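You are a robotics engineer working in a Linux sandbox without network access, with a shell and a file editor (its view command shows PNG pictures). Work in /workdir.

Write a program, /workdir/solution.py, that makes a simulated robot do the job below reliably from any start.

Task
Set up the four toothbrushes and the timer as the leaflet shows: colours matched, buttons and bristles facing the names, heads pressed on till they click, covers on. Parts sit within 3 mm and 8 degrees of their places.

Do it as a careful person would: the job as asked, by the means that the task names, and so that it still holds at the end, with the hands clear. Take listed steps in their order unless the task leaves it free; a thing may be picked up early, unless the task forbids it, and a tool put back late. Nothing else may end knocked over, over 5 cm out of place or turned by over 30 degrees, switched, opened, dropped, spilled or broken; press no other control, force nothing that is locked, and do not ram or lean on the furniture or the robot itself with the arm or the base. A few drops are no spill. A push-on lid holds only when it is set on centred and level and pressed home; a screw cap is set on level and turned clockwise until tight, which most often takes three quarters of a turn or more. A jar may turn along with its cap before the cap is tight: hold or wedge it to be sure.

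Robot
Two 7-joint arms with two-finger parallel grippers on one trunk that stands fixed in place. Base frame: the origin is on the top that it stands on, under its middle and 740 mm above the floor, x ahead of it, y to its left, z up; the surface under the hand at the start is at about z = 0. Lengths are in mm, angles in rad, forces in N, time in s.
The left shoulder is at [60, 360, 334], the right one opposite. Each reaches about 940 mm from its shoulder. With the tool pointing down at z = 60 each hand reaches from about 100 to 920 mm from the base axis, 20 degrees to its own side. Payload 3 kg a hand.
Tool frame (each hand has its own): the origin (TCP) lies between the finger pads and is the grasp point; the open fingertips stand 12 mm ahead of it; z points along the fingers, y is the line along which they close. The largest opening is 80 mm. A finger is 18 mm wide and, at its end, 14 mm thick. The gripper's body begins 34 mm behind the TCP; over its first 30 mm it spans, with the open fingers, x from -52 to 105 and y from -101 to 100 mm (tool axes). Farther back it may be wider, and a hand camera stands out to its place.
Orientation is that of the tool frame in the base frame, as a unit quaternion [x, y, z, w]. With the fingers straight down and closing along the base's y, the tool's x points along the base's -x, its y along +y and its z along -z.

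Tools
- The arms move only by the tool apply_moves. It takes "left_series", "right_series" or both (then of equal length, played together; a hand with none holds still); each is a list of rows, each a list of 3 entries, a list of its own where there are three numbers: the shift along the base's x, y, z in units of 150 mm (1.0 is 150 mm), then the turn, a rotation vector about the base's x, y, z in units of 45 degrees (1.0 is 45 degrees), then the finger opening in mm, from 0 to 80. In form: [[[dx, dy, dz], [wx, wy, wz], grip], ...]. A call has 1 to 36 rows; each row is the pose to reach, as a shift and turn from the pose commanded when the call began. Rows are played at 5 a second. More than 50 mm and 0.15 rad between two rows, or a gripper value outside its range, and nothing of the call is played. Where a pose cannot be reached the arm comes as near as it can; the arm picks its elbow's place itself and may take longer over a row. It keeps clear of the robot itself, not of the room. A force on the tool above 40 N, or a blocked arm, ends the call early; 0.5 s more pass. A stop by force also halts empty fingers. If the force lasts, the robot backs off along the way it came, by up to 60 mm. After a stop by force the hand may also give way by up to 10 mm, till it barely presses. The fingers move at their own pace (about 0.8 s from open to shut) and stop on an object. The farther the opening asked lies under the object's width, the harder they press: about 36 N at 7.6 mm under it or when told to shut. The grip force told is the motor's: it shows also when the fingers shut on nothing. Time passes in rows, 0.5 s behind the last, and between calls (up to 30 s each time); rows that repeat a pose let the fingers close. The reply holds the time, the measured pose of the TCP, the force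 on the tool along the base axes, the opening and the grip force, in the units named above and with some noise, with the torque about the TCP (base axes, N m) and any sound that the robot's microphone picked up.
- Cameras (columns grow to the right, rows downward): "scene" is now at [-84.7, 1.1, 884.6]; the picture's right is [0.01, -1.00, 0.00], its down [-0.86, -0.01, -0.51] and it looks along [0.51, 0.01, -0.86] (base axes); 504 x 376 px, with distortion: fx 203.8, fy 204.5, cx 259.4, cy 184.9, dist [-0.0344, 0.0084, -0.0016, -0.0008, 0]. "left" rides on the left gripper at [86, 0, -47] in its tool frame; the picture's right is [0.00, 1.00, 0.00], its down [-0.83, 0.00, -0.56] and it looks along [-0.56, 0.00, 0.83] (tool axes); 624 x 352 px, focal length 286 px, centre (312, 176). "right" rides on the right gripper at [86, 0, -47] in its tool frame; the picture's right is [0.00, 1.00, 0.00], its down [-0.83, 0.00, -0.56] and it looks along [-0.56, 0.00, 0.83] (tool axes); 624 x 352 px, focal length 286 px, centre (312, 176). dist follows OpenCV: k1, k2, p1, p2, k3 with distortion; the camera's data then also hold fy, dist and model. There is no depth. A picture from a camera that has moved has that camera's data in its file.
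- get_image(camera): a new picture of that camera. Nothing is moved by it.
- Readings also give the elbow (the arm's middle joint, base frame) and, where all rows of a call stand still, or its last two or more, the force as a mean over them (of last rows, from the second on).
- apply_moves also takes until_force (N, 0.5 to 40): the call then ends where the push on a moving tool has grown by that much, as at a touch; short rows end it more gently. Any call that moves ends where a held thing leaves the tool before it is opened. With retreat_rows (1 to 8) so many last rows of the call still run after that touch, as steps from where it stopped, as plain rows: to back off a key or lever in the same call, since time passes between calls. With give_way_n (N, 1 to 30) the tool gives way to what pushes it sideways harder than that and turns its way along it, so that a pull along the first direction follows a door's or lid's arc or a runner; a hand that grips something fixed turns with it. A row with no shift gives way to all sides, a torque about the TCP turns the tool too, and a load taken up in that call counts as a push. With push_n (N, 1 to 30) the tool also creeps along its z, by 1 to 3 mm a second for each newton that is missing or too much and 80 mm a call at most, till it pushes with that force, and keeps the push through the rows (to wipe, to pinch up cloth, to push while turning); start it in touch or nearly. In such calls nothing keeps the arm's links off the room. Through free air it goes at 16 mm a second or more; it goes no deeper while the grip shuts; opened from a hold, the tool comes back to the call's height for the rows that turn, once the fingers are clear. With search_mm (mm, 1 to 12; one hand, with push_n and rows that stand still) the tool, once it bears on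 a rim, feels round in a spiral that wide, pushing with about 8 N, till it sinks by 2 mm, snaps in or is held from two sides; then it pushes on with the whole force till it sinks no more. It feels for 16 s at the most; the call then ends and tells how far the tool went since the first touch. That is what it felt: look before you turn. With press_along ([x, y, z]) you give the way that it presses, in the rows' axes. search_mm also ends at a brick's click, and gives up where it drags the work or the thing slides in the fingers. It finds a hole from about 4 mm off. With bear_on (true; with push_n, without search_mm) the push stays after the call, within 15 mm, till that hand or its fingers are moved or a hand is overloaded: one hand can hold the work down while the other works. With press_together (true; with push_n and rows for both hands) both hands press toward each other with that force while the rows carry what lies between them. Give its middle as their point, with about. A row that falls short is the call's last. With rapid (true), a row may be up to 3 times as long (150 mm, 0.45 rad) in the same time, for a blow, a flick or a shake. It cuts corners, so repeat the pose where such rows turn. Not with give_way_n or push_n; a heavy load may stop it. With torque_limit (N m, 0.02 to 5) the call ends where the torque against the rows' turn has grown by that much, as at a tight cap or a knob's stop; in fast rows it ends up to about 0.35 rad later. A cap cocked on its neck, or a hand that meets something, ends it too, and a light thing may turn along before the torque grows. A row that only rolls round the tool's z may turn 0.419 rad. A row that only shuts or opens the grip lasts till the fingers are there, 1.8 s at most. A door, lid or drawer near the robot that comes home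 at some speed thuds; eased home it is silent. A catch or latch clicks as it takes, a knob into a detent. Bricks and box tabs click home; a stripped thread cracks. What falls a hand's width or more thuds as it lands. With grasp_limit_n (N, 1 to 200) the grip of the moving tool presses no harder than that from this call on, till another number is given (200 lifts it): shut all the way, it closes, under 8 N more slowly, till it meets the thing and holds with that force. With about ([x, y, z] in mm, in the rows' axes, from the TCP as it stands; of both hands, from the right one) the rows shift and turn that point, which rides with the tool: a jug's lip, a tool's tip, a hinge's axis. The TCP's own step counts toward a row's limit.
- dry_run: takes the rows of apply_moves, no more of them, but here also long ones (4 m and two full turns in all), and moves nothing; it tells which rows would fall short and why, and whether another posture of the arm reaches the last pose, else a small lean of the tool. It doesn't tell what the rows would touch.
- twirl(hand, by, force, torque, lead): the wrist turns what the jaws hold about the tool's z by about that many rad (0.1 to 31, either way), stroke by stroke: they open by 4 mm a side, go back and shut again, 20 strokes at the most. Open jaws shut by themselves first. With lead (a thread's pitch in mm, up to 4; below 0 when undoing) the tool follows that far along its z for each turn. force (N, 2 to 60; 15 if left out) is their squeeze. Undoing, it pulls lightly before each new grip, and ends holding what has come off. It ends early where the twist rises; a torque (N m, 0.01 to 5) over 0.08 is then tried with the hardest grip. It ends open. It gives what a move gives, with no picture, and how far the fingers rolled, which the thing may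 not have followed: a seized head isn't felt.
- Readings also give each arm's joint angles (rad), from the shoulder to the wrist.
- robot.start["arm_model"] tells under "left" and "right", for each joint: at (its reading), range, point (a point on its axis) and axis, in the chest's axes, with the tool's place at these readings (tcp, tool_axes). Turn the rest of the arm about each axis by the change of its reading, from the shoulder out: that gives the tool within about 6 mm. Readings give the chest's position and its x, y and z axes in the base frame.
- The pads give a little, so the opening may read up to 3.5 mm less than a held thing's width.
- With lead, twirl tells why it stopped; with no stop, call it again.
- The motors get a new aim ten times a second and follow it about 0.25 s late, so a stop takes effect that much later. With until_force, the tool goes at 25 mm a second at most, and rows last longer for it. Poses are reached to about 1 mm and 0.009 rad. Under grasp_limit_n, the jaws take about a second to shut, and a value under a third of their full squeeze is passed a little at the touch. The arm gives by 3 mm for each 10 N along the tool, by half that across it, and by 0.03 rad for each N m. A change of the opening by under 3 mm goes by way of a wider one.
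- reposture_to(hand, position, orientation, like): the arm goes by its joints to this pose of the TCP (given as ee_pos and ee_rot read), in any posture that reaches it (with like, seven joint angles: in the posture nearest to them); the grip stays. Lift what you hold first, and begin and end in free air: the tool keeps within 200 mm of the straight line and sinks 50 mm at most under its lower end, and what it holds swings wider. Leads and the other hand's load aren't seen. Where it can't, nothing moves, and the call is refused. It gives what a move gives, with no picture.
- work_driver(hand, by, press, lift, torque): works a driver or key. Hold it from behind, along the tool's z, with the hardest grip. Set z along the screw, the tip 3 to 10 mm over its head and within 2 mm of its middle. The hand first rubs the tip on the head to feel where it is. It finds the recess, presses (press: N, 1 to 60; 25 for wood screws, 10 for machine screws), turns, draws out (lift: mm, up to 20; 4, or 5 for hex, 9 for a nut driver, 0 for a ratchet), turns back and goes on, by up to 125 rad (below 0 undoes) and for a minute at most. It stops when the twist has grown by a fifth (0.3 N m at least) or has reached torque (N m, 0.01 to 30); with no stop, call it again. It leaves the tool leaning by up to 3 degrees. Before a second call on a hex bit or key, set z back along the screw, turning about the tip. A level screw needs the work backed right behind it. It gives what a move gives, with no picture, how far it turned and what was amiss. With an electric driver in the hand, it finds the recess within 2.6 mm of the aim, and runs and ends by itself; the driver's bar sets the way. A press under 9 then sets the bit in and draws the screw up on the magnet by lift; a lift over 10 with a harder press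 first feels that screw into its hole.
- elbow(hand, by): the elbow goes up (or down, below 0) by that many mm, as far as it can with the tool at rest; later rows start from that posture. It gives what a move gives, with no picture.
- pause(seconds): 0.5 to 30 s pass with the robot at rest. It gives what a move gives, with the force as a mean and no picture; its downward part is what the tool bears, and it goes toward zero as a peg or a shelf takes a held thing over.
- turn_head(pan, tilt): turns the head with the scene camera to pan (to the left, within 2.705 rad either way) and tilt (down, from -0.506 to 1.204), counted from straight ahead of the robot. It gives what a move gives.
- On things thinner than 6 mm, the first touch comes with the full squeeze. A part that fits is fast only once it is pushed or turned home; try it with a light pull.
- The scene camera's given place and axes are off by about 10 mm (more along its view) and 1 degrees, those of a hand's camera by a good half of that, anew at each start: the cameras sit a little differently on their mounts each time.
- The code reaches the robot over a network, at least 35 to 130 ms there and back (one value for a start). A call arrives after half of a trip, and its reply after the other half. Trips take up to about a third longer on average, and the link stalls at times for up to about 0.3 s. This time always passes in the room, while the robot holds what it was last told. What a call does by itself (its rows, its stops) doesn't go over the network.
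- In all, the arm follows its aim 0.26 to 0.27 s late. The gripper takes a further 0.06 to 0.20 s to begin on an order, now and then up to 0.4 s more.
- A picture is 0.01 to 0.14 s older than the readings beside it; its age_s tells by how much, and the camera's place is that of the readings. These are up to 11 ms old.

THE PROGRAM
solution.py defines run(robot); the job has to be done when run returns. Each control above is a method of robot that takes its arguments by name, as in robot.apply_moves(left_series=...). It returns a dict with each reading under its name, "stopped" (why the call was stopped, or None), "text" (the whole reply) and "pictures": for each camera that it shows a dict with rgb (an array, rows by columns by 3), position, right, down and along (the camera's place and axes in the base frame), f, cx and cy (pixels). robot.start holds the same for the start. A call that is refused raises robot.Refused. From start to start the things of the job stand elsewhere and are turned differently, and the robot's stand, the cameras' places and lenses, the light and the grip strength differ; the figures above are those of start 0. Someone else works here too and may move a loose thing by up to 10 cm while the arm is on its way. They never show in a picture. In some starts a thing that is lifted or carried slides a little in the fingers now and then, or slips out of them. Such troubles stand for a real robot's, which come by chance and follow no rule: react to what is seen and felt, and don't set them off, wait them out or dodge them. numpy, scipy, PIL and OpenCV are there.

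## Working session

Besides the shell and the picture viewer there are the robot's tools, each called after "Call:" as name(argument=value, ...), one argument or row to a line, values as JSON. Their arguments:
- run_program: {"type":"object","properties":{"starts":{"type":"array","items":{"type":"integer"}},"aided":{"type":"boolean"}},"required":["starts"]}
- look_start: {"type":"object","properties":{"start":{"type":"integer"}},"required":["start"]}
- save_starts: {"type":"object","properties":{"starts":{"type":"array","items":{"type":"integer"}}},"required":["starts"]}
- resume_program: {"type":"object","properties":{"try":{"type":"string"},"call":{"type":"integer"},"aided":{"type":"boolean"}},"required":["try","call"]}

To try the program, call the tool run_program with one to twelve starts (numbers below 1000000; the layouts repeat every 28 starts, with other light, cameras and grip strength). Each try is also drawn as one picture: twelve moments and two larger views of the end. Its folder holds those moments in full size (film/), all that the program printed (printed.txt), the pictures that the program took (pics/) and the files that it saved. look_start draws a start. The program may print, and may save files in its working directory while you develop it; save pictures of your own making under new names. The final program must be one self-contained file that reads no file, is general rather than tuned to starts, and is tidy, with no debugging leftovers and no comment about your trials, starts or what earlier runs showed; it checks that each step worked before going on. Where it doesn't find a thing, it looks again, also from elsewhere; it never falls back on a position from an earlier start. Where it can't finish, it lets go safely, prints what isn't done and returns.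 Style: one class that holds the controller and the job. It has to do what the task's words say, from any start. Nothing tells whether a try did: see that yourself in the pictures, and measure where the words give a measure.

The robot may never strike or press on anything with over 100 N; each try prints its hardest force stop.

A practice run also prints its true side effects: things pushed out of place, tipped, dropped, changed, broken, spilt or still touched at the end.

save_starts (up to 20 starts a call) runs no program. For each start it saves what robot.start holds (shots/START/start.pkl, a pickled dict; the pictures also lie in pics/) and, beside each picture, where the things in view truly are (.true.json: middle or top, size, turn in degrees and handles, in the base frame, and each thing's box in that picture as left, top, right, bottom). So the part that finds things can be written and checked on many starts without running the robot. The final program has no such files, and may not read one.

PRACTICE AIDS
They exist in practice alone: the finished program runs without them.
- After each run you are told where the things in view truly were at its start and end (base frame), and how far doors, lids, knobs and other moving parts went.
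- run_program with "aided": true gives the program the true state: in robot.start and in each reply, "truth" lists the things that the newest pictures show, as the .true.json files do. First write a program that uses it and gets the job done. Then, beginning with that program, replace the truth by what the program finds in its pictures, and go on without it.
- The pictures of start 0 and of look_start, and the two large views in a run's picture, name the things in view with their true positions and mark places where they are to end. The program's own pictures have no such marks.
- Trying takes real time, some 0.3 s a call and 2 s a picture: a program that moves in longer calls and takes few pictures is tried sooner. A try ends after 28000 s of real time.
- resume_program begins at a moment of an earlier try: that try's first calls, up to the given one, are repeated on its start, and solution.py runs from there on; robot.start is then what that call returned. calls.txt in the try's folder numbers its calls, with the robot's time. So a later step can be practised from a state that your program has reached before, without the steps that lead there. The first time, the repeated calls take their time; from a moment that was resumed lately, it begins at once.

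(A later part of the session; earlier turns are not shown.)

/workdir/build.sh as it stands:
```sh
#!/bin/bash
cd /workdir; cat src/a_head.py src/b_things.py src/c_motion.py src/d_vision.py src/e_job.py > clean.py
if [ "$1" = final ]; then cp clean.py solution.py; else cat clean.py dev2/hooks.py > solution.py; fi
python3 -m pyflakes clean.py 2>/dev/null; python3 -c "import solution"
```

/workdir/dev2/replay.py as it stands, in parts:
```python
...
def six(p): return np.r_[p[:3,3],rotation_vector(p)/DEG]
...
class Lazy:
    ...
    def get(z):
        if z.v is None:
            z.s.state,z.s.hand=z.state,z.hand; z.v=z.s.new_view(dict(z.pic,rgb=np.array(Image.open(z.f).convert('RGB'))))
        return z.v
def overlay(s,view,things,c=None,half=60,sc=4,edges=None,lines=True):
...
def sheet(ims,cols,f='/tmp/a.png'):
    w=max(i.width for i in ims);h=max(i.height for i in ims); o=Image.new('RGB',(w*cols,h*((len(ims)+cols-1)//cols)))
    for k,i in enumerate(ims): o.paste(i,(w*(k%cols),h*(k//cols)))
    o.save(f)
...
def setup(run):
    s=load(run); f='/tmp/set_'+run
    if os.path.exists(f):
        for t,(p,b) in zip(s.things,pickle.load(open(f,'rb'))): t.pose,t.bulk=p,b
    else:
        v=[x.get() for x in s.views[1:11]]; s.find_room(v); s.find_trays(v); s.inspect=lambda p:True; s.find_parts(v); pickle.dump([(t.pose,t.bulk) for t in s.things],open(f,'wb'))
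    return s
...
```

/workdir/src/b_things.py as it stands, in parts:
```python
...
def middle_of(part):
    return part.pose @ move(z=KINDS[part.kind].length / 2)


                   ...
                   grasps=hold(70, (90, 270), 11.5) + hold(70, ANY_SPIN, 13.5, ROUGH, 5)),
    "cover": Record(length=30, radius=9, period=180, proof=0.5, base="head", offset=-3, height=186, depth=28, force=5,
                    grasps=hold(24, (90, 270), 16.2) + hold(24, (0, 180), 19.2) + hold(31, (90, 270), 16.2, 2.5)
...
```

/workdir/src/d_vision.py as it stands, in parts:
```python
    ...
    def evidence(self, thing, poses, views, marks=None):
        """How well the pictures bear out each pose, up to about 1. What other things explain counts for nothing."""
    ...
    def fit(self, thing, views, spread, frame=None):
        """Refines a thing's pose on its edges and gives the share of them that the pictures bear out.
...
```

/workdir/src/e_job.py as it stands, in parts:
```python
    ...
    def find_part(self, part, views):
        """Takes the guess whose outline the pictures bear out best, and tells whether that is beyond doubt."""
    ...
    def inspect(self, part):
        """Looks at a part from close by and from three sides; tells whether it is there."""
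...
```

```bash
cd /workdir; sed -i 's/period=180, proof=0.5, base/period=180, base/' src/b_things.py; ./build.sh; cat dev2/replay.py; cat dev2/hooks.py; cat pl; cat dev2/plans.py; ls runs | tail -30; ls dev2
```

```text
"""Replays a recorded try offline; keeps every view and the things' poses at that time."""
import sys,glob,pickle,os,copy,time; sys.path.insert(0,'/workdir')
import numpy as np
from PIL import Image, ImageDraw
import clean as M
from clean import *
np.set_printoptions(suppress=True,precision=2,linewidth=170)
def six(p): return np.r_[p[:3,3],rotation_vector(p)/DEG]
def pics(run): return [f for f in sorted(glob.glob(run+'/pics/*.png'),key=lambda f:int(os.path.basename(f).split('_')[0])) if 'scene' not in f and '/000_' not in f]
def load(run):
    """A Station with all views of the run (s.views[p], p as in the log), calibrated."""
    run=run if '/' in run else glob.glob('/workdir/runs/'+run)[0]
    start,rec=pickle.load(open(run+'/rec.pkl','rb'))[:2]; s=Station(Record(start=start)); s.views=[None]; fs=pics(run); s.rec=rec
    for n,(name,k,r) in enumerate(rec,1):
        s.state.update(r)
        if name=='get_image':
            s.hand=k['camera']; f=fs[len(s.views)-1]
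            s.views.append(Lazy(s,f,r['pictures'][s.hand],dict(s.state),s.hand,n,r.get('truth')))
    for v in s.views[1:19]: v.get()
    line=[l for l in open(run+'/log.txt') if l.startswith('cal')][0]; P=[np.array(x.split(']')[0].split(),float) for x in line.split('[')[1:]]
    f='/tmp/cal_'+os.path.basename(run)
    if os.path.exists(f): s.mounts,s.stand.pose=pickle.load(open(f,'rb'))
    else:
        s.stand.pose=twist(per_radian(P[0])); s.mounts={h:MOUNT@twist(per_radian(p)) for h,p in zip(HANDS,P[1:])}; s.calibrate([v.get() for v in s.views[1:19]]); pickle.dump((s.mounts,s.stand.pose),open(f,'wb'))
    s.log=open(run+'/log.txt').read().splitlines()
    return s
class Lazy:
    def __init__(z,s,f,pic,state,hand,n,truth): z.__dict__.update(locals()); z.v=None
    def get(z):
        if z.v is None:
            z.s.state,z.s.hand=z.state,z.hand; z.v=z.s.new_view(dict(z.pic,rgb=np.array(Image.open(z.f).convert('RGB'))))
        return z.v
def overlay(s,view,things,c=None,half=60,sc=4,edges=None,lines=True):
    cv,sh=s.render(view,things)
    if c is None: c=s.project(view,inv(s.camera(view))@things[-1].pose,np.array([[0,0,KINDS[things[-1].kind].length/2]]))[0]
    x0,y0=int(c[0])-half,int(c[1])-half
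    im=Image.fromarray(view.image.astype('u1')).crop((x0,y0,x0+2*half,y0+2*half)).resize((int(2*half*sc),)*2,Image.BICUBIC); dr=ImageDraw.Draw(im)
    for p in sh if lines else []:
        q=(p.pixels-[x0,y0]+.5)*sc
        if abs(q).max()<1e4: dr.line([tuple(a) for a in np.r_[q,q[:1]]],fill=(255,255,0))
    for e in edges if edges is not None else []:
        q=(e[3:5]-[x0,y0]+.5)*sc
        if e[7]>.1: dr.ellipse([*(q-1),*(q+1)],fill=(255,0,0) if e[7]>.4 else (0,0,255))
    return im.rotate(180)
def sheet(ims,cols,f='/tmp/a.png'):
    w=max(i.width for i in ims);h=max(i.height for i in ims); o=Image.new('RGB',(w*cols,h*((len(ims)+cols-1)//cols)))
    for k,i in enumerate(ims): o.paste(i,(w*(k%cols),h*(k//cols)))
    o.save(f)
if __name__=='__main__':
    run=glob.glob('/workdir/runs/'+sys.argv[1])[0]; fs=pics(run); sc=float(sys.argv[2]); box=eval(os.environ.get('BOX','(0,0,624,352)'))
    ims=[Image.open(fs[int(p)-1]).rotate(180).crop(box) for p in sys.argv[4:]]; ims=[i.resize((int(i.width*sc),int(i.height*sc)),Image.BICUBIC) for i in ims]
    for i,p in zip(ims,sys.argv[4:]): ImageDraw.Draw(i).text((3,3),p,fill=(255,255,0))
    sheet(ims,int(sys.argv[3]))
def setup(run):
    s=load(run); f='/tmp/set_'+run
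    if os.path.exists(f):
        for t,(p,b) in zip(s.things,pickle.load(open(f,'rb'))): t.pose,t.bulk=p,b
    else:
        v=[x.get() for x in s.views[1:11]]; s.find_room(v); s.find_trays(v); s.inspect=lambda p:True; s.find_parts(v); pickle.dump([(t.pose,t.bulk) for t in s.things],open(f,'wb'))
    return s
def why(s,part,pose,hand,g):
    rooms=s.obstacles(hand,leave_out=part); ob=np.vstack([rooms,*prisms_of(part,pose)]); names=['foot','mast','cam','base','base','col','col']+['table','shelf']+['should']+['idle']*4
    for t in s.things:
        if t.pose is not None and t is not part and t is not s.load: names+=[t.kind]*len(t.bulk)
    names+=['self']*9; tool=pose@g.pose
    for k,goal in enumerate((tool, tool @ move(z=-65), move(z=65) @ tool)):
        c,j=s.reach(hand,goal,g.opening,ob)
        if not len(postures(hand,goal)): return 'noik%d'%k
        if c==np.inf: return '%s%d'%(names[s.gaps([goal] if j is None else link_poses(hand,j),g.opening,ob).argmin()],k)
    return 'ok'


# ---- development hooks
import pickle as _pickle, time as _time, traceback as _tb
np.set_printoptions(suppress=True, precision=1, linewidth=200)
_LOG = []; _REC = []; _TRUTH = {}
def _log(*a): _LOG.append(' '.join(str(x) for x in a))
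def _six(p): return 'None' if p is None else '[%s]' % ' '.join('%.1f' % x for x in np.r_[p[:3, 3], rotation_vector(p) / DEG])
def _nm(t): return t.kind + ':' + str(t.colour)
def _wrap(name, after=None, before=None):
    f = getattr(Station, name)
    def g(self, *a, **k):
        ctx = before(self, *a, **k) if before else None
        try: r = f(self, *a, **k)
        except RuntimeError as e:
            if name == 'call': _call(self, dict(self.state), None, *a, **k); _log('  #%d slip' % self.n, self.state['text'][-200:].replace('\n', ' | '))
            if name in ('advance', 'start_up', 'take_stock', 'finish'): _log('!!', name, e)
            raise
        except Exception as e:
            if name == 'call': _log('  refused', a, str(e)[:80], k.get('like') and np.round(k['like'], 2).tolist())
            raise
        if after: after(self, r, ctx, *a, **k)
        return r
    setattr(Station, name, g)
def _call(self, r, ctx, name, **k):
    self.n = getattr(self, 'n', 0) + 1
    _REC.append((name, k, _slim(r)))
    if name == 'get_image': self.pic = getattr(self, 'pic', 0) + 1
    if r.get('stopped') or r.get('heard'): _log('  #%d' % self.n, name, 'stopped', str(r.get('stopped'))[:90], 'heard', r.get('heard'), 'z', r.get(self.hand + '_ee_pos'), 'F', r.get(self.hand + '_wrist_force'), 'open', r.get(self.hand + '_opening'))
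    if name == 'dry_run' and 'short' in r['text']: _log('  dry', r['text'][:140])
    if r.get('truth'): self.truth = r['truth']
def _slim(r): return {k: ({c: {a: b for a, b in p.items() if a != 'rgb'} for c, p in v.items()} if k == 'pictures' and v else v) for k, v in r.items()}
def _true(self, t):
    if t.pose is None or t.kind not in KINDS or not getattr(self, 'truth', None): return ''
    c = (t.pose @ move(0, -2 * (t.kind == 'head'), KINDS[t.kind].length / 2))[:3, 3]
    e = [x for x in self.truth if x['name'].endswith(t.kind) and 'centre' in x]
    if not e: return ''
    e = min(e, key=lambda x: norm(c - x['centre']))
    return 'TRUE d%s yaw %s' % (c - e['centre'], e.get('yaw')) + (' tilt %s' % e['tilt'] if e.get('tilt') else '')
_wrap('call', _call)
_fit = Station.fit
def _f(self, thing, *a, **k):
    p = thing.pose; r = _fit(self, thing, *a, **k); self.fits = getattr(self, 'fits', [])[-20:] + [(r, p, thing.pose)]; return r
Station.fit = _f
def _best(self, n0): return max(self.fits[-n0:], key=lambda x: x[0])[0]
def _rb(self, part, views, free=0): self.fits = []; return part.pose
_wrap('refine', lambda s, r, c, part, views, free=0: _log('  #%d p%d refine' % (s.n, s.pic), _nm(part), 'T', 'sup %.2f' % max(x[0] for x in s.fits), _six(part.pose), 'moved %.1f' % apart(c, part.pose)[0], _true(s, part)), _rb)
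_wrap('measure_hold', lambda s, r, c, v: _log('  #%d p%d hold' % (s.n, s.pic), 'sup %.2f' % s.fits[-1][0], 'fit', _six(inv(s.fits[-1][1]) @ s.fits[-1][2]), 'used %.1f %.1f' % apart(s.fits[-1][1], s.load.pose), 'open', s.opening(), _true(s, s.load)))
_wrap('aim', lambda s, r, c, plan: _log('  aim sup %.2f' % s.fits[-1][0], 'moved', (s.fits[-1][2] - s.fits[-1][1])[:2, 3].round(2), _six(r)))
_wrap('choose', lambda s, r, c, *a: _log('  plan', (r.hand, r.name, round(r.cost, 1), _six(r.grasp.pose @ DOWN)), r.part.kind, '%.1fs' % (_time.time() - c)), lambda *a: _time.time())
_wrap('advance', None, lambda s: _log('STEP', *(s.steps() or [('end', 'end')])[0], '#%d t=%.0f' % (s.n, s.state['t'])))
for _m in ('start_up', 'take_stock', 'finish'): _wrap(_m)
_wrap('insert', lambda s, r, c, target, rule: _log('  insert', r, 'calls', s.n - c, 'click', s.clicked, 'err', _six(inv(target) @ s.tool() @ inv(s.grasp.pose))), lambda s, *a: s.n)
_wrap('calibrate', lambda s, r, c, v: _log('cal', r, _six(s.stand.pose), *[_six(inv(MOUNT) @ m) for m in s.mounts.values()]))
_wrap('find_part', lambda s, r, c, part, v: _log('  find', _nm(part), r, _six(part.pose), part.pose is not None and '%.2f' % s.evidence(part, [part.pose], v)[0]))
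_wrap('route', lambda s, r, c, a, b, cl: _time.time() - c > 3 and _log('  route', len(r), '%.1fs' % (_time.time() - c)), lambda *a: _time.time())
_wrap('travel', lambda s, r, c, goal: abs(s.joints(s.hand) - goal).max() > .5 and _log('  #%d posture off' % s.n, (s.joints(s.hand) - goal).round(2)))
_run = run
def run(robot):
    t = _time.time()
    try: _run(robot)
    except Exception: _log(_tb.format_exc()); print(_tb.format_exc()[-120:])
    finally:
        open('log.txt', 'w').write('\n'.join(_LOG) + '\n'); _pickle.dump((_slim(robot.start), _REC), open('rec.pkl', 'wb')); print('real', round(_time.time() - t))
#!/bin/bash
cd /workdir/dev2; a=(); b=(); k=0; for n in "$@"; do if ((k++%2)); then a+=($n); else b+=($n); fi; done
timeout 570 python3 plans.py "${a[@]}" > /tmp/p0.txt 2>&1 & timeout 570 python3 plans.py "${b[@]}" > /tmp/p1.txt 2>&1; wait; cat /tmp/p1.txt /tmp/p0.txt | grep -v '^ *[0-9]*s$' | cut -c1-260
from lay import *
from replay import why,six
from collections import Counter
def build(n):
    T=truth(n); g=lambda k:[t for t in T if t['name'].endswith(k)]
    s=Station(Record(start={h+'_joint angles':READY for h in HANDS})); s.hand='left'
    P=lambda t,L:move(*t['centre'])@turn(Z,t['yaw']*DEG)@turn(X,t['tilt']*DEG)@move(z=-L/2)
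    s.stand.pose=P(g('stand')[0],30)
    H=sorted(g('head'),key=lambda t:-t['centre'][1]); s.trays[1].pose=P(H[0],88)@move(84)
    hs=g('handle'); s.trays[0].pose=move(*np.mean([t['centre'][:2] for t in hs],0))@turn(Z,hs[0]['yaw']*DEG)@move(0,-45)
    for tray,fx in zip(s.trays,(HANDLE_TRAY,HEAD_TRAY)): tray.bulk[5:]=[(move(x,y),r,r,0,h,r) for x,y,r,h in fx]
    K=lambda k:[p for p in s.parts if p.kind==k]
    for p in K('handle'): p.pose=P(g(p.colour+' toothbrush handle')[0],148)
    for p,x in zip(K('ring'),ROW): p.pose=s.trays[0].pose@move(x,-45,10)
    for p,x in zip(K('head'),ROW): p.pose=s.trays[1].pose@move(x,0,4)
    for p,t in zip(K('cover'),g('cover')): p.pose=P(t,30)
    if g('timer'): s.parts[0].pose=P(g('timer')[0],94)
    if n==1: s.parts[0].pose=move(261.5,-324,21)@turn(Z,-25*DEG)@turn(Y,97*DEG)@move(z=-47)@turn(Z,.1)
    W=pickle.load(open('/workdir/dev2/walls.pkl','rb'))[n]; L=W[0][1,3]
    s.walls[0].pose=move(y=L); s.walls[1].pose=move(y=L-1290)@turn(Z,np.pi); s.walls[2].pose=move(690)@turn(Z,-np.pi/2); s.leaflet.pose=W[3]
    return s
if __name__=='__main__':
  for n in map(int,sys.argv[1:]):
    s=build(n); out=[]; t0=time.time()
    for kind,name in s.steps():
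        for k in range(5):
            parts=[p for p in s.candidates(kind,name) if p.pose is not None]
            if not parts: break
            try: plan=s.choose(kind,name); part=plan.part
            except RuntimeError:
                part=parts[0]
                out.append('\n  FAIL %s %s %s'%(kind,name,six(part.pose)[:3].round())+' / '.join(','.join('%s:%d'%x for x in Counter(why(s,part,pose,h,g) for g in KINDS[kind].grasps if (pose@g.pose)[Z,Z]<-.6).most_common(4)) for pose in (part.pose,s.seats(kind,name)[0]) for h in HANDS)+'\n'); part.pose,part.seat=s.seats(kind,name)[0],name; break
            s.hand=plan.hand; part.pose,part.seat=plan.target,plan.name; out+=[part.kind[:2]+('%s%.0f'%(plan.hand[0],plan.cost))+('' if plan.name else '>')]*int(plan.cost>14 or not plan.name)
            if plan.name: break
    if out: print(n,' '.join(out),'%.0fs'%(time.time()-t0),flush=True)
021_start177
021_start206
021_start235
021_start30
021_start42
021_start57
021_start60
021_start89
022_start265
022_start295
022_start324
022_start353
022_start384
022_start413
022_start443
022_start472
023_start1014
023_start1019
023_start1021
023_start1023
023_start1025
023_start1029
023_start1031
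023_start1033
023_start1034
023_start1035
024_start2018
024_start2021
024_start2024
024_start2027
cal.py
calls.py
col.py
col2.py
cov.py
data.py
drift.py
drops.py
fake.py
guard.py
guard2.py
guard3.py
hooks.py
lay.py
lie.py
litter.py
pl2.py
pl3.py
plans.py
replay.py
s0.py
shape.py
sup.py
survey0.py
t1.py
t2.py
t3.py
t4.py
vt.py
walls.pkl
walls.py
yaw.py
yaw2.py
yaw3.py
yaw4.py
yaw5.py
```

```bash
cd /workdir; cat dev2/pl3.py dev2/lie.py dev2/litter.py; cat lt; cat sm; cat dr; cat lg
```

```text
from plans import *
n=int(sys.argv[1]); kind=sys.argv[2]; s=build(n); print('stand',six(s.stand.pose),'tray',six(s.trays[1].pose))
for k,name in s.steps():
    if k==kind: break
    part=s.candidates(k,name)[0]; part.pose,part.seat=s.seats(k,name)[0],name
rng=np.random.default_rng(1); part=s.candidates(kind,name)[0]; L=KINDS[kind].length
for t in range(int(sys.argv[3])):
    part.pose=None
    while True:
        c=np.array([rng.uniform(200,560),rng.uniform(-450,450),KINDS[kind].radius])
        pose=move(*c)@move(z=s.floor_at(c[None])[0])@turn(Z,rng.uniform(0,7))@turn(X,np.pi/2)@turn(Z,rng.integers(4)*np.pi/2)@move(z=-L/2)
        ob=s.obstacles('left')[9:]
        if distances(transform(pose,np.linspace((0,0,0),(0,0,L),5)),ob).min()>KINDS[kind].radius-1: break
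    part.pose=pose; t0=time.time(); out=[]
    others=[p for p in s.parts if p.kind==kind and p is not part]
    for k in range(3):
        plan=s.plan_direct(part,name) or s.plan_aside(part,name)
        if not plan:
            out.append('FAIL '+' / '.join(','.join('%s:%d'%x for x in Counter(why(s,part,part.pose,h,g) for g in KINDS[kind].grasps if (part.pose@g.pose)[Z,Z]<-.6).most_common(4)) for h in HANDS)); break
        out.append('%s%.0f%s'%(plan.hand[0],plan.cost,'' if plan.name else '>')); part.pose=plan.target
        if plan.name: break
    print(c[:2].round(),*out,'%.0fs'%(time.time()-t0),flush=True)
from replay import *
cases=[('024_start2018',44,(228,-181,0),(356.8,-356.8)),('024_start2021',78,(350,-60,0),(310.6,-199.7)),('024_start2024',44,(380,-28,0),(357,-313)),('024_start2027',32,(320,-30,0),(357,-201)),('024_start2018',99,(186,-165,1),(356.8,-356.8)),('024_start2024',165,(439,0,0),(357,-313))]
B=np.r_[circles(3,62,68,74)]
for run,p,true,home in cases[int(sys.argv[1])::2]:
    s=setup(run); part=min([t for t in s.parts if t.kind=='head'],key=lambda t:norm(t.pose[:2,3]-home)); part.pose=None
    v=[x.get() for x in s.views[p-9:p+1]]
    def show(n,t,pose): print('  ',n,pose[:3,3].round(),*['%s %.2f'%(k,s.evidence(t,[pose],v,[(c,1,m)])[0]) for k,c,m in (('stem','thin',np.r_[circles(3, 10, 25), circles(1, 45)]),('pad','thin',B),('blue','blue',B),('aqua','aqua',B),('around','thin',circles(14,15,45,70)),('around blue','blue',circles(16,55,70,85)))],'ev %.2f'%s.evidence(t,[pose],v)[0])
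    print(run,p)
    for t in [t for t in s.parts if t.kind=='head' and t is not part][:2]: show('tray',t,t.pose)
    for pose,score in list(s.guesses(part,v))[1:]: show('guess',part,pose)
    A=np.array([move(true[0]+a,true[1]+b) for a in range(-30,31,2) for b in range(-30,31,2)])
    if true[2]: A=(A[::7,None]@move(z=7)@yaws(10)@turn(X,np.pi/2)).reshape(-1,4,4)
    pose,sc=s.best_of(part,A,v); part.pose=pose; sup=s.refine(part,v,bool(true[2])); show('TRUE %.2f'%sup,part,part.pose); del s,v

# ---- litter test: drop parts, find them, stand them up
def _litter(self):
    rng = np.random.default_rng(int(abs(self.robot.start['pictures']['scene']['position'][1] * 1000)))
    self.start_up(); self.steps = lambda: [('timer', 'purple')]
    for kind in _KINDS:
        _log('STEP', kind, 'x', '#%d t=%.0f' % (self.n, self.state['t']))
        try:
            parts = [p for p in self.parts if p.kind == kind and p.pose is not None and not is_lying(p) and not getattr(p, 'used', 0)]
            rng.shuffle(parts); plan = None
            for part in parts:
                plan = self.plan_aside(part)
                if plan: break
            if not plan or not self.pick(plan): continue
            part.used = 1
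            self.travel(plan.putting.above.joints); self.glide(move(z=rng.uniform(20, 80)) @ self.tool())
            _log('DROP', _nm(part), 'way', self.tool()[:3, 3])
            for g in (self.opening() + 8, 0): self.robot.apply_moves(**{self.hand + '_series': [[[0, 0, 0], [0, 0, 0], g]] * 3})
            self.load = part.pose = None; self.troubles = 1; self.call('pause', seconds=1)
        except RuntimeError as e: _log('!! setup', e); self.take_stock(); continue
        look = True
        for k in range(5):
            try:
                if look: self.take_stock()
                look = False
                _log('  TRUTH', [(x['name'][-6:], x['centre'], x.get('yaw'), x.get('tilt')) for x in getattr(self, 'truth', []) if x.get('tilt') and 'leaflet' not in x['name']], 'belief', _six(part.pose))
                if part.pose is None: raise RuntimeError('not found')
                if not is_lying(part) and not self.load: _log('  insert True upright', _true(self, part)); break
                plan = self.plan_aside(part)
                if not plan: _log('!! x cannot be reached'); break
                _log('  plan', (plan.hand, None, round(plan.cost, 1), _six(plan.grasp.pose @ DOWN)), kind, '0s')
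                if self.load or self.pick(plan): self.put(plan)
            except RuntimeError as e: _log('!! advance', e); look = True
        if self.load: self.finish(); self.use('left')
    self.finish()
Station.run = _litter
_KINDS = ['cover', 'head', 'handle', 'cover', 'head', 'handle', 'cover']
#!/usr/bin/env python3
import sys,re,glob
for run in sorted(sum([glob.glob('/workdir/runs/'+a) for a in sys.argv[1:]],[])):
    print('==',run.split('/')[-1]); row=''; on=0
    for l in open(run+'/log.txt'):
        l=re.sub(r'-?0\.0\b','0',l.strip().replace('np.float64','')); w=l.split(); t=''
        if not w: continue
        if w[0]=='STEP':
            if row: print(row)
            row=w[1]; on=0
        if w[0]=='DROP': on=1
        if w[0]=='!!': t='!!'+' '.join(w[-3:])
        elif not on: continue
        elif w[0]=='find': t='F:%s%s'%(w[1][:2],w[2][0])
        elif w[2:3]==['refine']:
            m=re.search(r'\[(.*?)\].*?(TRUE d\[(.*?)\] yaw \S+( tilt \d+)?|$)',l); d=max(abs(float(x)) for x in m[3].split()) if m[3] else 0
            t='%s:r%s'%(w[1],w[6][1:])+('(%.0f)'%d if d>1.5 else '')+(m[4] or '').replace(' tilt ','t')
        elif w[0]=='plan': t='P'+re.sub(r"[(')]|,|\[.*\]",'',' '.join(w[1:-2])).replace('left','L').replace('right','R').replace(' ','').replace('None','')[:11]
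        elif w[0]=='insert': t='OK'
        elif 'stopped' in w[2:3] and 'as much' not in l and 'None' not in w[3]: t='STOP'+w[0]
        if t and len(row)<420: row+=' '+t
    print(row)
#!/usr/bin/env python3
"""sm run : one line per step"""
import sys,re,glob
for run in sorted(sum([glob.glob('/workdir/runs/'+a) for a in sys.argv[1:]],[])):
    print('==',run.split('/')[-1]); row=None
    for l in open(run+'/log.txt'):
        w=l.split()
        if not w: continue
        if w[0]=='STEP':
            if row: print(row)
            row='%s %s %s'%(w[1],w[2][0],w[3])
        elif row is None: continue
        elif w[0]=='plan': row+=' P'+(re.sub(r"np.float64|[(')]|,|\[.*\]",'',' '.join(w[1:-1])).replace('left','L').replace('right','R').replace(' ','')[:12])
        elif 'refine' in w[2:3] and w[1]!='p18':
            m=re.search(r'TRUE d\[(.*?)\] yaw (\S+)',l); row+=' r%s'%w[6][1:]
            if m:
                d=max(abs(float(x)) for x in m[1].split())
                if d>1.3: row+='(%.0f)'%d
        elif 'hold' in w[2:3]:
            m=re.search(r'TRUE d\[(.*?)\]',l); u=re.search(r'used (\S+) (\S+)',l); row+=' h%s'%w[4][1:]+('u'+u[1] if float(u[1]) else '')
            if m:
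                d=max(abs(float(x)) for x in m[1].split())
                if d>1.3: row+='(%.0f)'%d
        elif w[0]=='aim': row+=' a'+w[2][1:]
        elif w[0]=='insert': row+=' I%s%s%s z%s'%(w[3],w[1][0],'c'*(w[5]=='True'),w[9])
        elif w[0]=='!!': row+=' !!'+' '.join(w[2:])
        elif w[0]=='find': row+=' F'+w[1][:2]
    print(row[:400] if row else None)
#!/usr/bin/env python3
"""dr runglob : what follows each drop, in short"""
import sys,re,glob
for run in sorted(sum([glob.glob('/workdir/runs/'+a) for a in sys.argv[1:]],[])):
    print('==',run.split('/')[-1]); on=0; last=''; row=''
    for l in open(run+'/log.txt'):
        l=re.sub(r'-?0\.0\b','0',l.strip().replace('np.float64','')); w=l.split()
        if not w: continue
        if w[0]=='DROP' or 'slip' in w[1:2] and not on: on=1; print(row+'\n'*bool(row)+' '.join(w[:3]),end=' '); row=''
        if not on: continue
        t=''
        if w[0]=='find': t='F:%s%s'%(w[1][:2],w[2][0])
        elif w[2:3]==['refine']:
            m=re.search(r'\[(.*?)\].*?(TRUE d\[(.*?)\] yaw \S+( tilt \d+)?|$)',l); d=max(abs(float(x)) for x in m[3].split()) if m[3] else 0
            t='%s:r%s'%(w[1],w[6][1:])+('(%.0f)'%d if d>1.5 else '')+(m[4] or '').replace(' tilt ','t')
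        elif w[0]=='plan': t='P'+re.sub(r"[(')]|,|\[.*\]",'',' '.join(w[1:-2])).replace('left','L').replace('right','R').replace(' ','')[:11]
        elif w[0]=='!!': t='!!'+' '.join(w[-3:])
        elif w[0]=='insert':
            t='I'+w[1][0]
            if w[1]=='True': on=0
        if t and len(row)<330: row+=' '+t
    print(row)
#!/bin/bash
# lg run from to : short log
sed -n "${2:-1},${3:-\$}p" /workdir/runs/$1/log.txt | sed 's/apply_moves stopped stopped in row/row/; s/the force on the tool changed by as much as was asked; the *//; s/ heard None//; s/np.float64//; s/ (\(left\|right\) hand)://; s/-\?0\.0\b/0/g' | grep -v 'posture off' | cut -c1-${W:-170}
```

```bash
cd /workdir; rm -f /tmp/set_*; grep -n "p8[0-9] \|DROP\|TRUTH" runs/024_start2018/log.txt | cut -c1-220 | head -30; echo; grep -n "p10[0-9] \|DROP\|TRUTH" runs/024_start2021/log.txt | cut -c1-220 | head -30; echo;  grep -n "p17[0-9] " runs/023_start1029/log.txt | cut -c1-220; echo; grep -n "p6[0-9] \|p1[78][0-9] \|DROP\|TRUTH" runs/024_start2024/log.txt | cut -c1-220 | head -40; echo; grep -n "p4[0-9] \|p19[0-9] \|DROP\|TRUTH" runs/024_start2027/log.txt | cut -c1-220 | head -40
```

```text
39:DROP cover:aqua way [ 319.3 -210.   208.1]
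42:  TRUTH [] belief [318.5 -210.1 0.0 0.0 0.0 -27.5]
47:DROP head:white way [ 228.7 -180.7  227. ]
50:  TRUTH [] belief [654.4 -479.6 0.0 0.0 0.0 29.9]
55:DROP handle:orange way [321.1  60.7 293.4]
63:  TRUTH [('handle', [180.0, 76.0, 13.0], 41.0, 90)] belief [228.8 20.8 12.6 -98.1 43.5 98.7]
73:  TRUTH [] belief [263.1 87.9 0.0 0.0 0.0 147.4]
78:DROP cover:aqua way [ 230.  -179.2  186.1]
79:  #397 p83 refine cover:aqua T sup 0.28 [314.2 -230.6 0.0 0.0 0.0 70.1] moved 7.4 TRUE d[ 4.2 -3.6  5. ] yaw 69.0 tilt 90
80:  #397 p83 refine cover:aqua T sup 0.63 [324.2 -231.2 7.9 -75.3 -52.6 55.2] moved 35.7 TRUE d[ 0.1  1.  -1.3] yaw 69.0 tilt 90
82:  #409 p86 refine cover:aqua T sup 0.67 [296.1 -221.2 9.4 78.7 52.6 54.8] moved 32.5 TRUE d[ 0.1  0.4 -0.5] yaw 69.0 tilt 90
83:  TRUTH [(' cover', [310.0, -227.0, 10.0], 69.0, 90), ('h head', [156.0, -192.0, 7.0], -141.0, 91)] belief [296.1 -221.2 9.4 78.7 52.6 54.8]
86:  #414 p87 refine head:white T sup 0.37 [356.9 -412.8 4.0 0.0 0.0 -89.5] moved 0.5 TRUE d[  -0.1 -111.9   -0. ] yaw -90.0
87:  #418 p88 refine head:white T sup 0.45 [357.0 -413.0 4.0 -0.0 -0.0 -90.0] moved 0.1 TRUE d[  -0. -112.   -0.] yaw -90.0
88:DROP head:white way [ 230.5 -179.3  207.6]
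93:  TRUTH [(' cover', [310.0, -226.0, 10.0], 69.0, 90), ('h head', [156.0, -192.0, 7.0], -141.0, 91)] belief [186.1 -165.3 8.2 29.6 -87.6 31.1]
103:  TRUTH [(' cover', [310.0, -226.0, 10.0], 69.0, 90), ('h head', [348.0, 61.0, 7.0], 90.0, 91), ('h head', [276.0, -212.0, 7.0], -65.0, 91)] belief [349.6 20.8 7.0 -70.0 -68.2 -68.5]
113:  TRUTH [(' cover', [310.0, -226.0, 10.0], 69.0, 90), ('h head', [442.0, 31.0, 7.0], -44.0, 91), ('h head', [276.0, -212.0, 7.0], -65.0, 91)] belief [412.5 57.7 7.0 100.7 -43.1 101.7]
123:  TRUTH [(' cover', [310.0, -226.0, 10.0], 69.0, 90), ('h head', [532.0, 269.0, 7.0], -89.0, 91), ('h head', [276.0, -212.0, 7.0], -65.0, 91)] belief [529.9 309.6 7.0 68.8 -70.2 70.4]
133:  TRUTH [(' cover', [310.0, -226.0, 10.0], 69.0, 90), ('h head', [382.0, 61.0, 7.0], -45.0, 91), ('h head', [276.0, -212.0, 7.0], -65.0, 91)] belief [352.0 88.1 7.0 100.5 -43.4 101.4]
146:DROP handle:blue way [320.2  60.4 266.3]
149:  TRUTH [(' cover', [310.0, -226.0, 10.0], 69.0, 90), ('h head', [531.0, 269.0, 7.0], -90.0, 91)] belief [319.9 61.1 0.0 -0.0 -0.0 -90.9]
154:DROP cover:aqua way [ 229.  -180.3  196.2]
159:  TRUTH [(' cover', [89.0, -175.0, 10.0], 110.0, 90), (' cover', [310.0, -226.0, 10.0], 69.0, 90), ('h head', [531.0, 269.0, 7.0], -90.0, 91)] belief [320.7 -205.3 0.0 0.0 0.0 -43.7]

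41:DROP cover:aqua way [288.9 -89.1 209.7]
46:  TRUTH [] belief [288.7 -89.0 -0.0 0.0 0.0 31.4]
54:DROP handle:green way [380.9   0.5 262.9]
65:  TRUTH [] belief [381.0 0.6 0.0 0.0 0.0 59.9]
70:DROP cover:aqua way [ 350.1 -120.   164.5]
75:  TRUTH [] belief [349.7 -120.3 0.0 0.0 0.0 88.7]
80:DROP head:white way [350.6 -59.6 208.8]
85:  TRUTH [] belief [310.8 -255.8 4.0 -0.0 -0.0 -90.6]
90:DROP handle:orange way [470.3 298.7 288.2]
93:  TRUTH [] belief [471.0 297.9 0.0 -0.0 -0.0 -149.8]
98:DROP cover:aqua way [351.  -59.4 160.2]
99:  #485 p104 refine head:white T sup 0.42 [310.6 -255.8 4.0 -0.0 -0.0 -91.9] moved 6.0 TRUE d[-0.4  0.3  0. ] yaw -90.0
101:  #485 p104 refine cover:aqua T sup 0.41 [419.5 40.9 -0.0 0.0 0.0 6.5] moved 1.5 TRUE d[-0.5  3.9  5. ] yaw -177.0 tilt 90
102:  #485 p104 refine cover:aqua T sup 0.60 [420.7 21.9 9.2 -85.8 -5.4 1.9] moved 31.6 TRUE d[-0.5 -0.2  0.2] yaw -177.0 tilt 90
104:  #500 p107 refine cover:aqua T sup 0.68 [420.6 22.0 9.0 -84.0 -3.0 2.7] moved 5.2 TRUE d[-0.4 -0.1  0.6] yaw -177.0 tilt 90
105:  TRUTH [(' cover', [420.0, 37.0, 10.0], -177.0, 90), ('h head', [348.0, -114.0, 7.0], -137.0, 91)] belief [420.6 22.0 9.0 -84.0 -3.0 2.7]

254:  #1018 p173 refine cover:aqua T sup 0.12 [337.9 -23.4 180.5 0.0 0.0 -44.5] moved 4.1 
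255:  #1018 p173 refine cover:aqua T sup 0.43 [286.9 168.4 0.0 0.0 0.0 -13.8] moved 4.2 
256:  #1018 p173 refine cover:aqua T sup 0.72 [292.1 186.8 9.8 88.4 -15.6 -7.2] moved 4.4 
258:  #1027 p176 refine cover:aqua T sup 0.78 [291.9 186.9 8.8 88.4 -11.9 -12.0] moved 4.6 

39:DROP cover:aqua way [350.3 -90.2 155.4]
42:  TRUTH [] belief [350.0 -90.1 0.0 0.0 0.0 -29.7]
47:DROP head:white way [380.6 -27.7 233.5]
52:  TRUTH [] belief [139.7 -35.2 24.2 -12.9 89.7 71.4]
57:DROP handle:blue way [379.5 150.2 271.2]
58:  #276 p60 refine handle:blue T sup 0.06 [374.1 158.4 0.0 0.0 0.0 -20.1] moved 5.2 TRUE d[55.1 24.4 40. ] yaw -165.0 tilt 72
59:  #276 p60 refine handle:blue T sup 0.56 [279.2 120.9 46.3 -134.1 -18.7 -98.6] moved 33.7 TRUE d[27.3  9.4 -9.2] yaw -165.0 tilt 72
61:  #288 p63 refine handle:blue T sup 0.41 [281.3 121.3 44.6 -133.8 -18.3 -98.3] moved 7.8 TRUE d[ 29.4  10.  -11. ] yaw -165.0 tilt 72
62:  TRUTH [('handle', [319.0, 134.0, 34.0], -165.0, 72)] belief [281.3 121.3 44.6 -133.8 -18.3 -98.3]
64:  #293 p64 refine handle:blue T sup 0.39 [277.3 121.1 44.6 -134.1 -17.9 -98.4] moved 4.0 TRUE d[ 25.5   9.3 -11. ] yaw -165.0 tilt 72
65:  #297 p65 refine handle:blue T sup 0.29 [276.6 121.2 44.6 -134.0 -18.0 -98.4] moved 0.8 TRUE d[ 24.7   9.5 -11. ] yaw -165.0 tilt 72
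66:  #316 p67 hold sup 0.15 fit [-2.6 -0.8 3.6 -0.9 2.4 -1.9] used 0.0 0.0 open 25.0 TRUE d[ 2.3  2.1 28.7] yaw 28.0 tilt 179
68:  #320 p68 hold sup 0.13 fit [-2.5 -0.9 3.6 -1.0 2.3 -0.9] used 0.0 0.0 open 25.0 TRUE d[ 2.1  2.  28.8] yaw 28.0 tilt 179
78:  TRUTH [('handle', [414.0, 67.0, 13.0], -29.0, 90)] belief [393.6 28.8 9.6 -80.0 -74.1 -107.2]
97:  TRUTH [('handle', [428.0, -43.0, 13.0], 165.0, 90)] belief [417.7 -85.2 9.6 -79.1 -56.9 -78.8]
115:  TRUTH [('handle', [364.0, 10.0, 24.0], 60.0, 108)] belief [319.1 63.6 44.9 65.7 86.0 -17.4]
125:  TRUTH [('handle', [532.0, -479.0, 13.0], 0.0, 90), ('h head', [366.0, 19.0, 7.0], -156.0, 91)] belief [533.1 -404.6 13.0 73.6 62.5 -63.3]
130:DROP cover:aqua way [380.9 -30.3 176.3]
133:  TRUTH [('handle', [532.0, -479.0, 13.0], 0.0, 90)] belief [380.5 -30.2 0.0 0.0 0.0 -31.2]
138:DROP head:white way [439.7   0.3 201.8]
141:  TRUTH [('handle', [532.0, -479.0, 13.0], 0.0, 90)] belief [439.4 0.7 0.0 0.0 0.0 155.3]
146:DROP handle:green way [380.2 150.  279.8]
147:  #815 p178 refine handle:green T sup 0.17 [495.6 224.0 0.0 -0.0 -0.0 -166.9] moved 6.0 TRUE d[ 5.6 42.  61. ] yaw -17.0 tilt 90
148:  #815 p178 refine handle:green T sup 0.43 [460.6 85.2 10.1 16.0 115.7 119.9] moved 141.3 TRUE d[ -8.2 -25.9  -0.1] yaw -17.0 tilt 90
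151:  #827 p181 refine handle:green T sup 0.45 [503.6 223.6 12.1 47.4 112.1 -122.7] moved 142.8 TRUE d[ -9.1 -28.8  -0. ] yaw -17.0 tilt 90
152:  TRUTH [('handle', [532.0, -479.0, 13.0], 0.0, 90), ('handle', [490.0, 182.0, 13.0], -17.0, 90)] belief [503.6 223.6 12.1 47.4 112.1 -122.7]
154:  #832 p182 refine handle:green T sup 0.46 [503.7 224.2 12.1 46.9 112.1 -122.4] moved 0.6 TRUE d[ -8.4 -28.4  -0. ] yaw -17.0 tilt 90
155:  #836 p183 refine handle:green T sup 0.42 [503.7 224.0 12.1 46.9 112.1 -122.4] moved 0.2 TRUE d[ -8.5 -28.6  -0. ] yaw -17.0 tilt 90
156:  #852 p185 hold sup 0.49 fit [0.9 -1.1 -0.6 -0.4 -0.3 -0.7] used 1.5 0.9 open 24.5 TRUE d[-0.3 -0.1 29.4] yaw -150.0 tilt 179
158:  #856 p186 hold sup 0.51 fit [-0.3 -0.8 -0.1 -0.4 0.2 0.2] used 0.0 0.2 open 24.5 TRUE d[ 0.3  0.2 30.2] yaw -150.0 tilt 180
162:  #864 p188 refine handle:green T sup 0.09 [378.9 149.4 0.0 0.0 0.0 -17.5] moved 1.3 TRUE d[ 21.9 -78.6  49. ] yaw -153.0 tilt 84
169:  TRUTH [('handle', [532.0, -479.0, 13.0], 0.0, 90), ('handle', [357.0, 228.0, 25.0], -153.0, 84)] belief [361.1 192.3 24.7 -73.9 -63.3 -53.5]
185:  TRUTH [('handle', [532.0, -479.0, 13.0], 0.0, 90), ('handle', [441.0, 157.0, 13.0], -79.0, 90)] belief [512.7 171.7 12.7 72.4 -62.3 -59.6]
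201:  TRUTH [('handle', [532.0, -479.0, 13.0], 0.0, 90), ('handle', [444.0, 108.0, 13.0], -38.0, 90)] belief [465.5 134.9 13.1 -23.6 -104.5 96.7]
204:  TRUTH [('handle', [532.0, -479.0, 13.0], 0.0, 90), ('handle', [444.0, 108.0, 13.0], -38.0, 90)] belief [460.5 127.7 13.1 97.7 33.2 -86.9]
212:DROP cover:aqua way [408.9  59.3 162.3]
218:  TRUTH [('handle', [532.0, -479.0, 13.0], 0.0, 90), ('handle', [407.0, 147.0, 13.0], 151.0, 90)] belief [408.9 59.6 0.0 0.0 0.0 -0.9]

41:DROP head:white way [320.4 -30.2 244.9]
44:  TRUTH [] belief [64.4 274.0 0.0 0.0 0.0 -87.9]
49:DROP handle:blue way [469.1  90.6 296.3]
50:  #199 p45 refine handle:blue T sup 0.13 [506.0 153.0 0.0 0.0 0.0 -18.0] moved 4.5 TRUE d[-19. -54.  61.] yaw -8.0 tilt 90
51:  #199 p45 refine handle:blue T sup 0.34 [523.8 204.0 14.5 93.2 -10.2 0.1] moved 148.1 TRUE d[ -9.1 -76.5  -3.4] yaw -8.0 tilt 90
53:  #199 p45 refine head:white T sup 0.43 [356.7 -256.9 4.0 -0.0 -0.0 -93.8] moved 3.3 TRUE d[-0.3  0.2 -0. ] yaw -90.0
55:  #199 p45 refine head:white T sup 0.22 [414.2 383.1 4.0 0.0 0.0 -82.0] moved 10.3 TRUE d[ 93.2 413.8   4. ] yaw -60.0
56:  #199 p45 refine head:white T sup 0.44 [776.5 -434.1 9.3 -53.2 -77.9 40.3] moved 79.8 TRUE d[ 381.7 -172.4  -34.2] yaw -90.0
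58:  #211 p48 refine handle:blue T sup 0.21 [524.1 205.3 11.6 53.7 -83.2 76.1] moved 9.3 TRUE d[-10.8 -75.1  -0.5] yaw -8.0 tilt 90
60:  TRUTH [('handle', [525.0, 207.0, 13.0], -8.0, 90)] belief None
69:  TRUTH [('handle', [525.0, 207.0, 13.0], -8.0, 90)] belief None
79:  TRUTH [('handle', [525.0, 207.0, 13.0], -8.0, 90)] belief None
91:  TRUTH [('handle', [525.0, 207.0, 13.0], -8.0, 90)] belief None
97:  TRUTH [('handle', [525.0, 207.0, 13.0], -8.0, 90)] belief None
102:DROP cover:aqua way [ 259.9 -121.9  210. ]
107:  TRUTH [('handle', [525.0, 207.0, 13.0], -8.0, 90)] belief [257.9 -121.5 0.0 0.0 0.0 89.2]
112:DROP head:white way [320.6 -90.3 225.6]
121:  TRUTH [('handle', [525.0, 207.0, 13.0], -8.0, 90)] belief [123.9 177.8 26.5 43.0 79.4 45.7]
137:  TRUTH [('handle', [525.0, 207.0, 13.0], -8.0, 90)] belief [67.1 274.9 0.0 0.0 0.0 178.7]
142:DROP handle:orange way [529.1 271.5 252.9]
155:  TRUTH [('handle', [483.0, 181.0, 13.0], 171.0, 90), ('handle', [496.0, 363.0, 13.0], 22.0, 90)] belief [499.5 354.1 13.3 90.6 13.4 21.2]
160:  #804 p193 refine handle:orange T sup 0.35 [61.7 620.0 0.0 0.0 0.0 -40.7] moved 1.8 TRUE d[-344.3  201.    -4. ] yaw -87.0
161:  #804 p193 refine handle:orange T sup 0.47 [480.1 403.3 13.8 -6.8 112.5 -105.9] moved 23.9 TRUE d[ 11.4 -28.5   0. ] yaw 22.0 tilt 90
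163:  #804 p193 refine head:white T sup 0.41 [356.8 -257.0 4.0 -0.0 -0.0 -91.5] moved 3.6 TRUE d[-0.2  0.1 -0. ] yaw -90.0
165:  #804 p193 refine head:white T sup 0.17 [199.4 92.2 30.0 -0.0 -0.0 -177.2] moved 6.7 TRUE d[-119.7  125.2   30. ] yaw -60.0
166:  #804 p193 refine head:white T sup 0.31 [177.3 130.3 26.6 82.4 -29.1 28.8] moved 75.8 TRUE d[-141.5  121.3  -12.4] yaw -60.0
168:  #813 p196 refine handle:orange T sup 0.55 [480.3 403.1 11.6 -6.3 110.5 -107.2] moved 4.7 TRUE d[ 11.5 -28.7   0.1] yaw 22.0 tilt 90
169:  #824 p199 refine head:white T sup 0.28 [177.5 125.8 28.7 61.9 -69.5 69.0] moved 5.3 TRUE d[-142.9  116.9   -8.3] yaw -60.0
170:  TRUTH [('handle', [483.0, 181.0, 13.0], 171.0, 90), ('handle', [496.0, 363.0, 13.0], 22.0, 90)] belief [480.3 403.1 11.6 -6.3 110.5 -107.2]
178:  TRUTH [('handle', [483.0, 181.0, 13.0], 171.0, 90), ('handle', [216.0, 68.0, 320.0], 105.0, 96)] belief [172.4 57.3 316.6 -61.0 62.5 -49.5]
194:  TRUTH [('handle', [483.0, 181.0, 13.0], 171.0, 90), ('handle', [422.0, -91.0, 13.0], 64.0, 90)] belief [488.0 -122.8 12.9 -70.3 -60.0 37.4]
199:  TRUTH [('handle', [483.0, 181.0, 13.0], 171.0, 90), ('handle', [422.0, -91.0, 13.0], 64.0, 90)] belief [488.4 -123.1 12.9 -70.4 -59.9 37.3]
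208:DROP cover:aqua way [288.6 -59.  173.9]
211:  TRUTH [('handle', [483.0, 181.0, 13.0], 171.0, 90), ('handle', [422.0, -91.0, 13.0], 64.0, 90), ('h head', [298.0, -86.0, 7.0], -141.0, 91)] belief [287.5 -59.4 0.0 0.0 0.0 29.2]
```

```bash
cd /workdir; cat > dev2/refind.py <<'E'
from replay import *
# run, kind, colour, last survey picture, true centre
cases=[('024_start2018','cover','aqua',83,(310,-227,10)),('024_start2021','cover','aqua',104,(420,37,10)),('023_start1029','cover','aqua',173,(289,172,9)),
('024_start2024','handle','blue',60,(319,134,34)),('024_start2024','handle','green',178,(490,182,13)),('024_start2027','handle','blue',45,(525,207,13)),('024_start2027','handle','orange',193,(496,363,13))]
for run,kind,colour,p,true in [cases[int(k)] for k in sys.argv[1:]]:
    t0=time.time(); s=setup(run); del_=s.__dict__.pop('inspect',None)
    v=[x.get() for x in s.views[p-9:p+1]]; close=[x.get() for x in s.views[p+1:p+4]]
    for t in s.parts:
        if t.pose is not None and s.evidence(t,[t.pose],v)[0]<.22: t.pose=None
    part=[t for t in s.parts if t.kind==kind and t.colour==colour and t.pose is None][0]
    print(run,p,kind,'missing',[(t.kind,t.colour) for t in s.parts if t.pose is None])
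    r=s.find_part(part,v); print('  find',r,part.pose is not None and (six(part.pose),middle_of(part)[:3,3]-true))
    if part.pose is None: continue
    it=iter(close); s.look_at=lambda *a:[next(it)]; s.use=lambda h:None
    r=s.inspect(part); print('  inspect',r,six(part.pose),'err',middle_of(part)[:3,3]-true,'axis',part.pose[:3,Z],'sup %.2f'%s.fit(part,close,np.zeros(6)),'%.0fs'%(time.time()-t0),flush=True)
    sheet([overlay(s,c,[part],half=90 if kind=='handle' else 40,sc=2 if kind=='handle' else 4.5) for c in close],3,'/tmp/r_%s_%d.png'%(run,p)); del s,v,close
E
cd dev2; (timeout 560 python3 refind.py 0 1 2 > /tmp/q0.txt 2>&1 & timeout 560 python3 refind.py 3 4 5 6 > /tmp/q1.txt 2>&1; wait); cat /tmp/q0.txt /tmp/q1.txt
```

```text
024_start2018 83 cover missing [('handle', 'orange'), ('head', 'white'), ('cover', 'aqua'), ('cover', 'aqua')]
  find False (array([ 296.18, -220.95,    9.46,   80.27,   53.86,   53.36]), array([ 0.14,  0.59, -1.05]))
  inspect True [ 324.17 -231.76    9.4   -77.05  -54.65   53.  ] err [ 0.13  0.51 -0.59] axis [-0.94  0.35  0.  ] sup 0.65 138s
024_start2021 104 cover missing [('handle', 'green'), ('handle', 'orange'), ('head', 'white'), ('cover', 'aqua'), ('cover', 'aqua'), ('cover', 'aqua')]
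  find True (array([281.32, -93.2 ,   0.  ,   0.  ,   0.  ,   8.46]), array([-138.68, -130.2 ,    5.  ]))
  inspect True [281.44 -93.16   0.     0.     0.     5.18] err [-138.56 -130.16    5.  ] axis [0. 0. 1.] sup 0.65 149s
023_start1029 173 cover missing [('timer', 'purple'), ('handle', 'blue'), ('handle', 'pink'), ('handle', 'green'), ('handle', 'orange'), ('ring', 'blue'), ('ring', 'pink'), ('ring', 'green'), ('ring', 'orange'), ('head', 'white'), ('head', 'white'), ('head', 'white'), ('head', 'white'), ('cover', 'aqua'), ('cover', 'aqua'), ('cover', 'aqua'), ('cover', 'aqua')]
  find False (array([288.63, 173.44,   0.  ,   0.  ,   0.  , -13.62]), array([-0.37,  1.44,  6.  ]))
  inspect True [288.85 176.22   0.     0.     0.   -17.22] err [-0.15  4.22  6.  ] axis [0. 0. 1.] sup 0.41 135s
024_start2024 60 handle missing [('handle', 'blue'), ('head', 'white'), ('cover', 'aqua')]
  find False (array([ 279.17,  120.61,   46.21, -133.68,  -19.13,  -98.75]), array([27.26,  9.48, -9.04]))
  inspect True [ 385.06  156.19   10.51   97.29   18.06 -134.94] err [-0.74  0.03 -0.61] axis [-0.9  -0.3   0.31] sup 0.56 138s
024_start2024 178 handle missing [('handle', 'blue'), ('handle', 'green'), ('head', 'white'), ('head', 'white'), ('cover', 'aqua'), ('cover', 'aqua'), ('cover', 'aqua')]
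  find False (array([492.05, 187.35,  12.49,  89.58, -12.67, -15.14]), array([-20.45, -65.15,  -0.67]))
  inspect True [468.07 111.99  12.38 -91.16  -8.34 -35.52] err [ 0.24  0.59 -0.1 ] axis [0.3  0.95 0.01] sup 0.59 38s
024_start2027 45 handle missing [('handle', 'blue'), ('head', 'white')]
  find False (array([514.86, 133.67,  12.38, -89.87, -11.92, -24.16]), array([-0.05, -0.02, -0.31]))
  inspect True [514.4  133.97  11.67 -89.81  -9.52 -21.73] err [-0.59  0.29 -0.8 ] axis [0.14 0.99 0.01] sup 0.60 159s
024_start2027 193 handle missing [('handle', 'blue'), ('handle', 'orange'), ('head', 'white'), ('head', 'white'), ('cover', 'aqua')]
  find False (array([524.18, 294.98,  10.64, -82.83, -28.52,   5.59]), array([-0.12,  0.28,  0.8 ]))
  inspect True [523.54 294.47  12.21 -85.15 -28.13   5.5 ] err [ 0.09  0.19 -0.31] axis [-0.37  0.93  0.01] sup 0.79 28s
```

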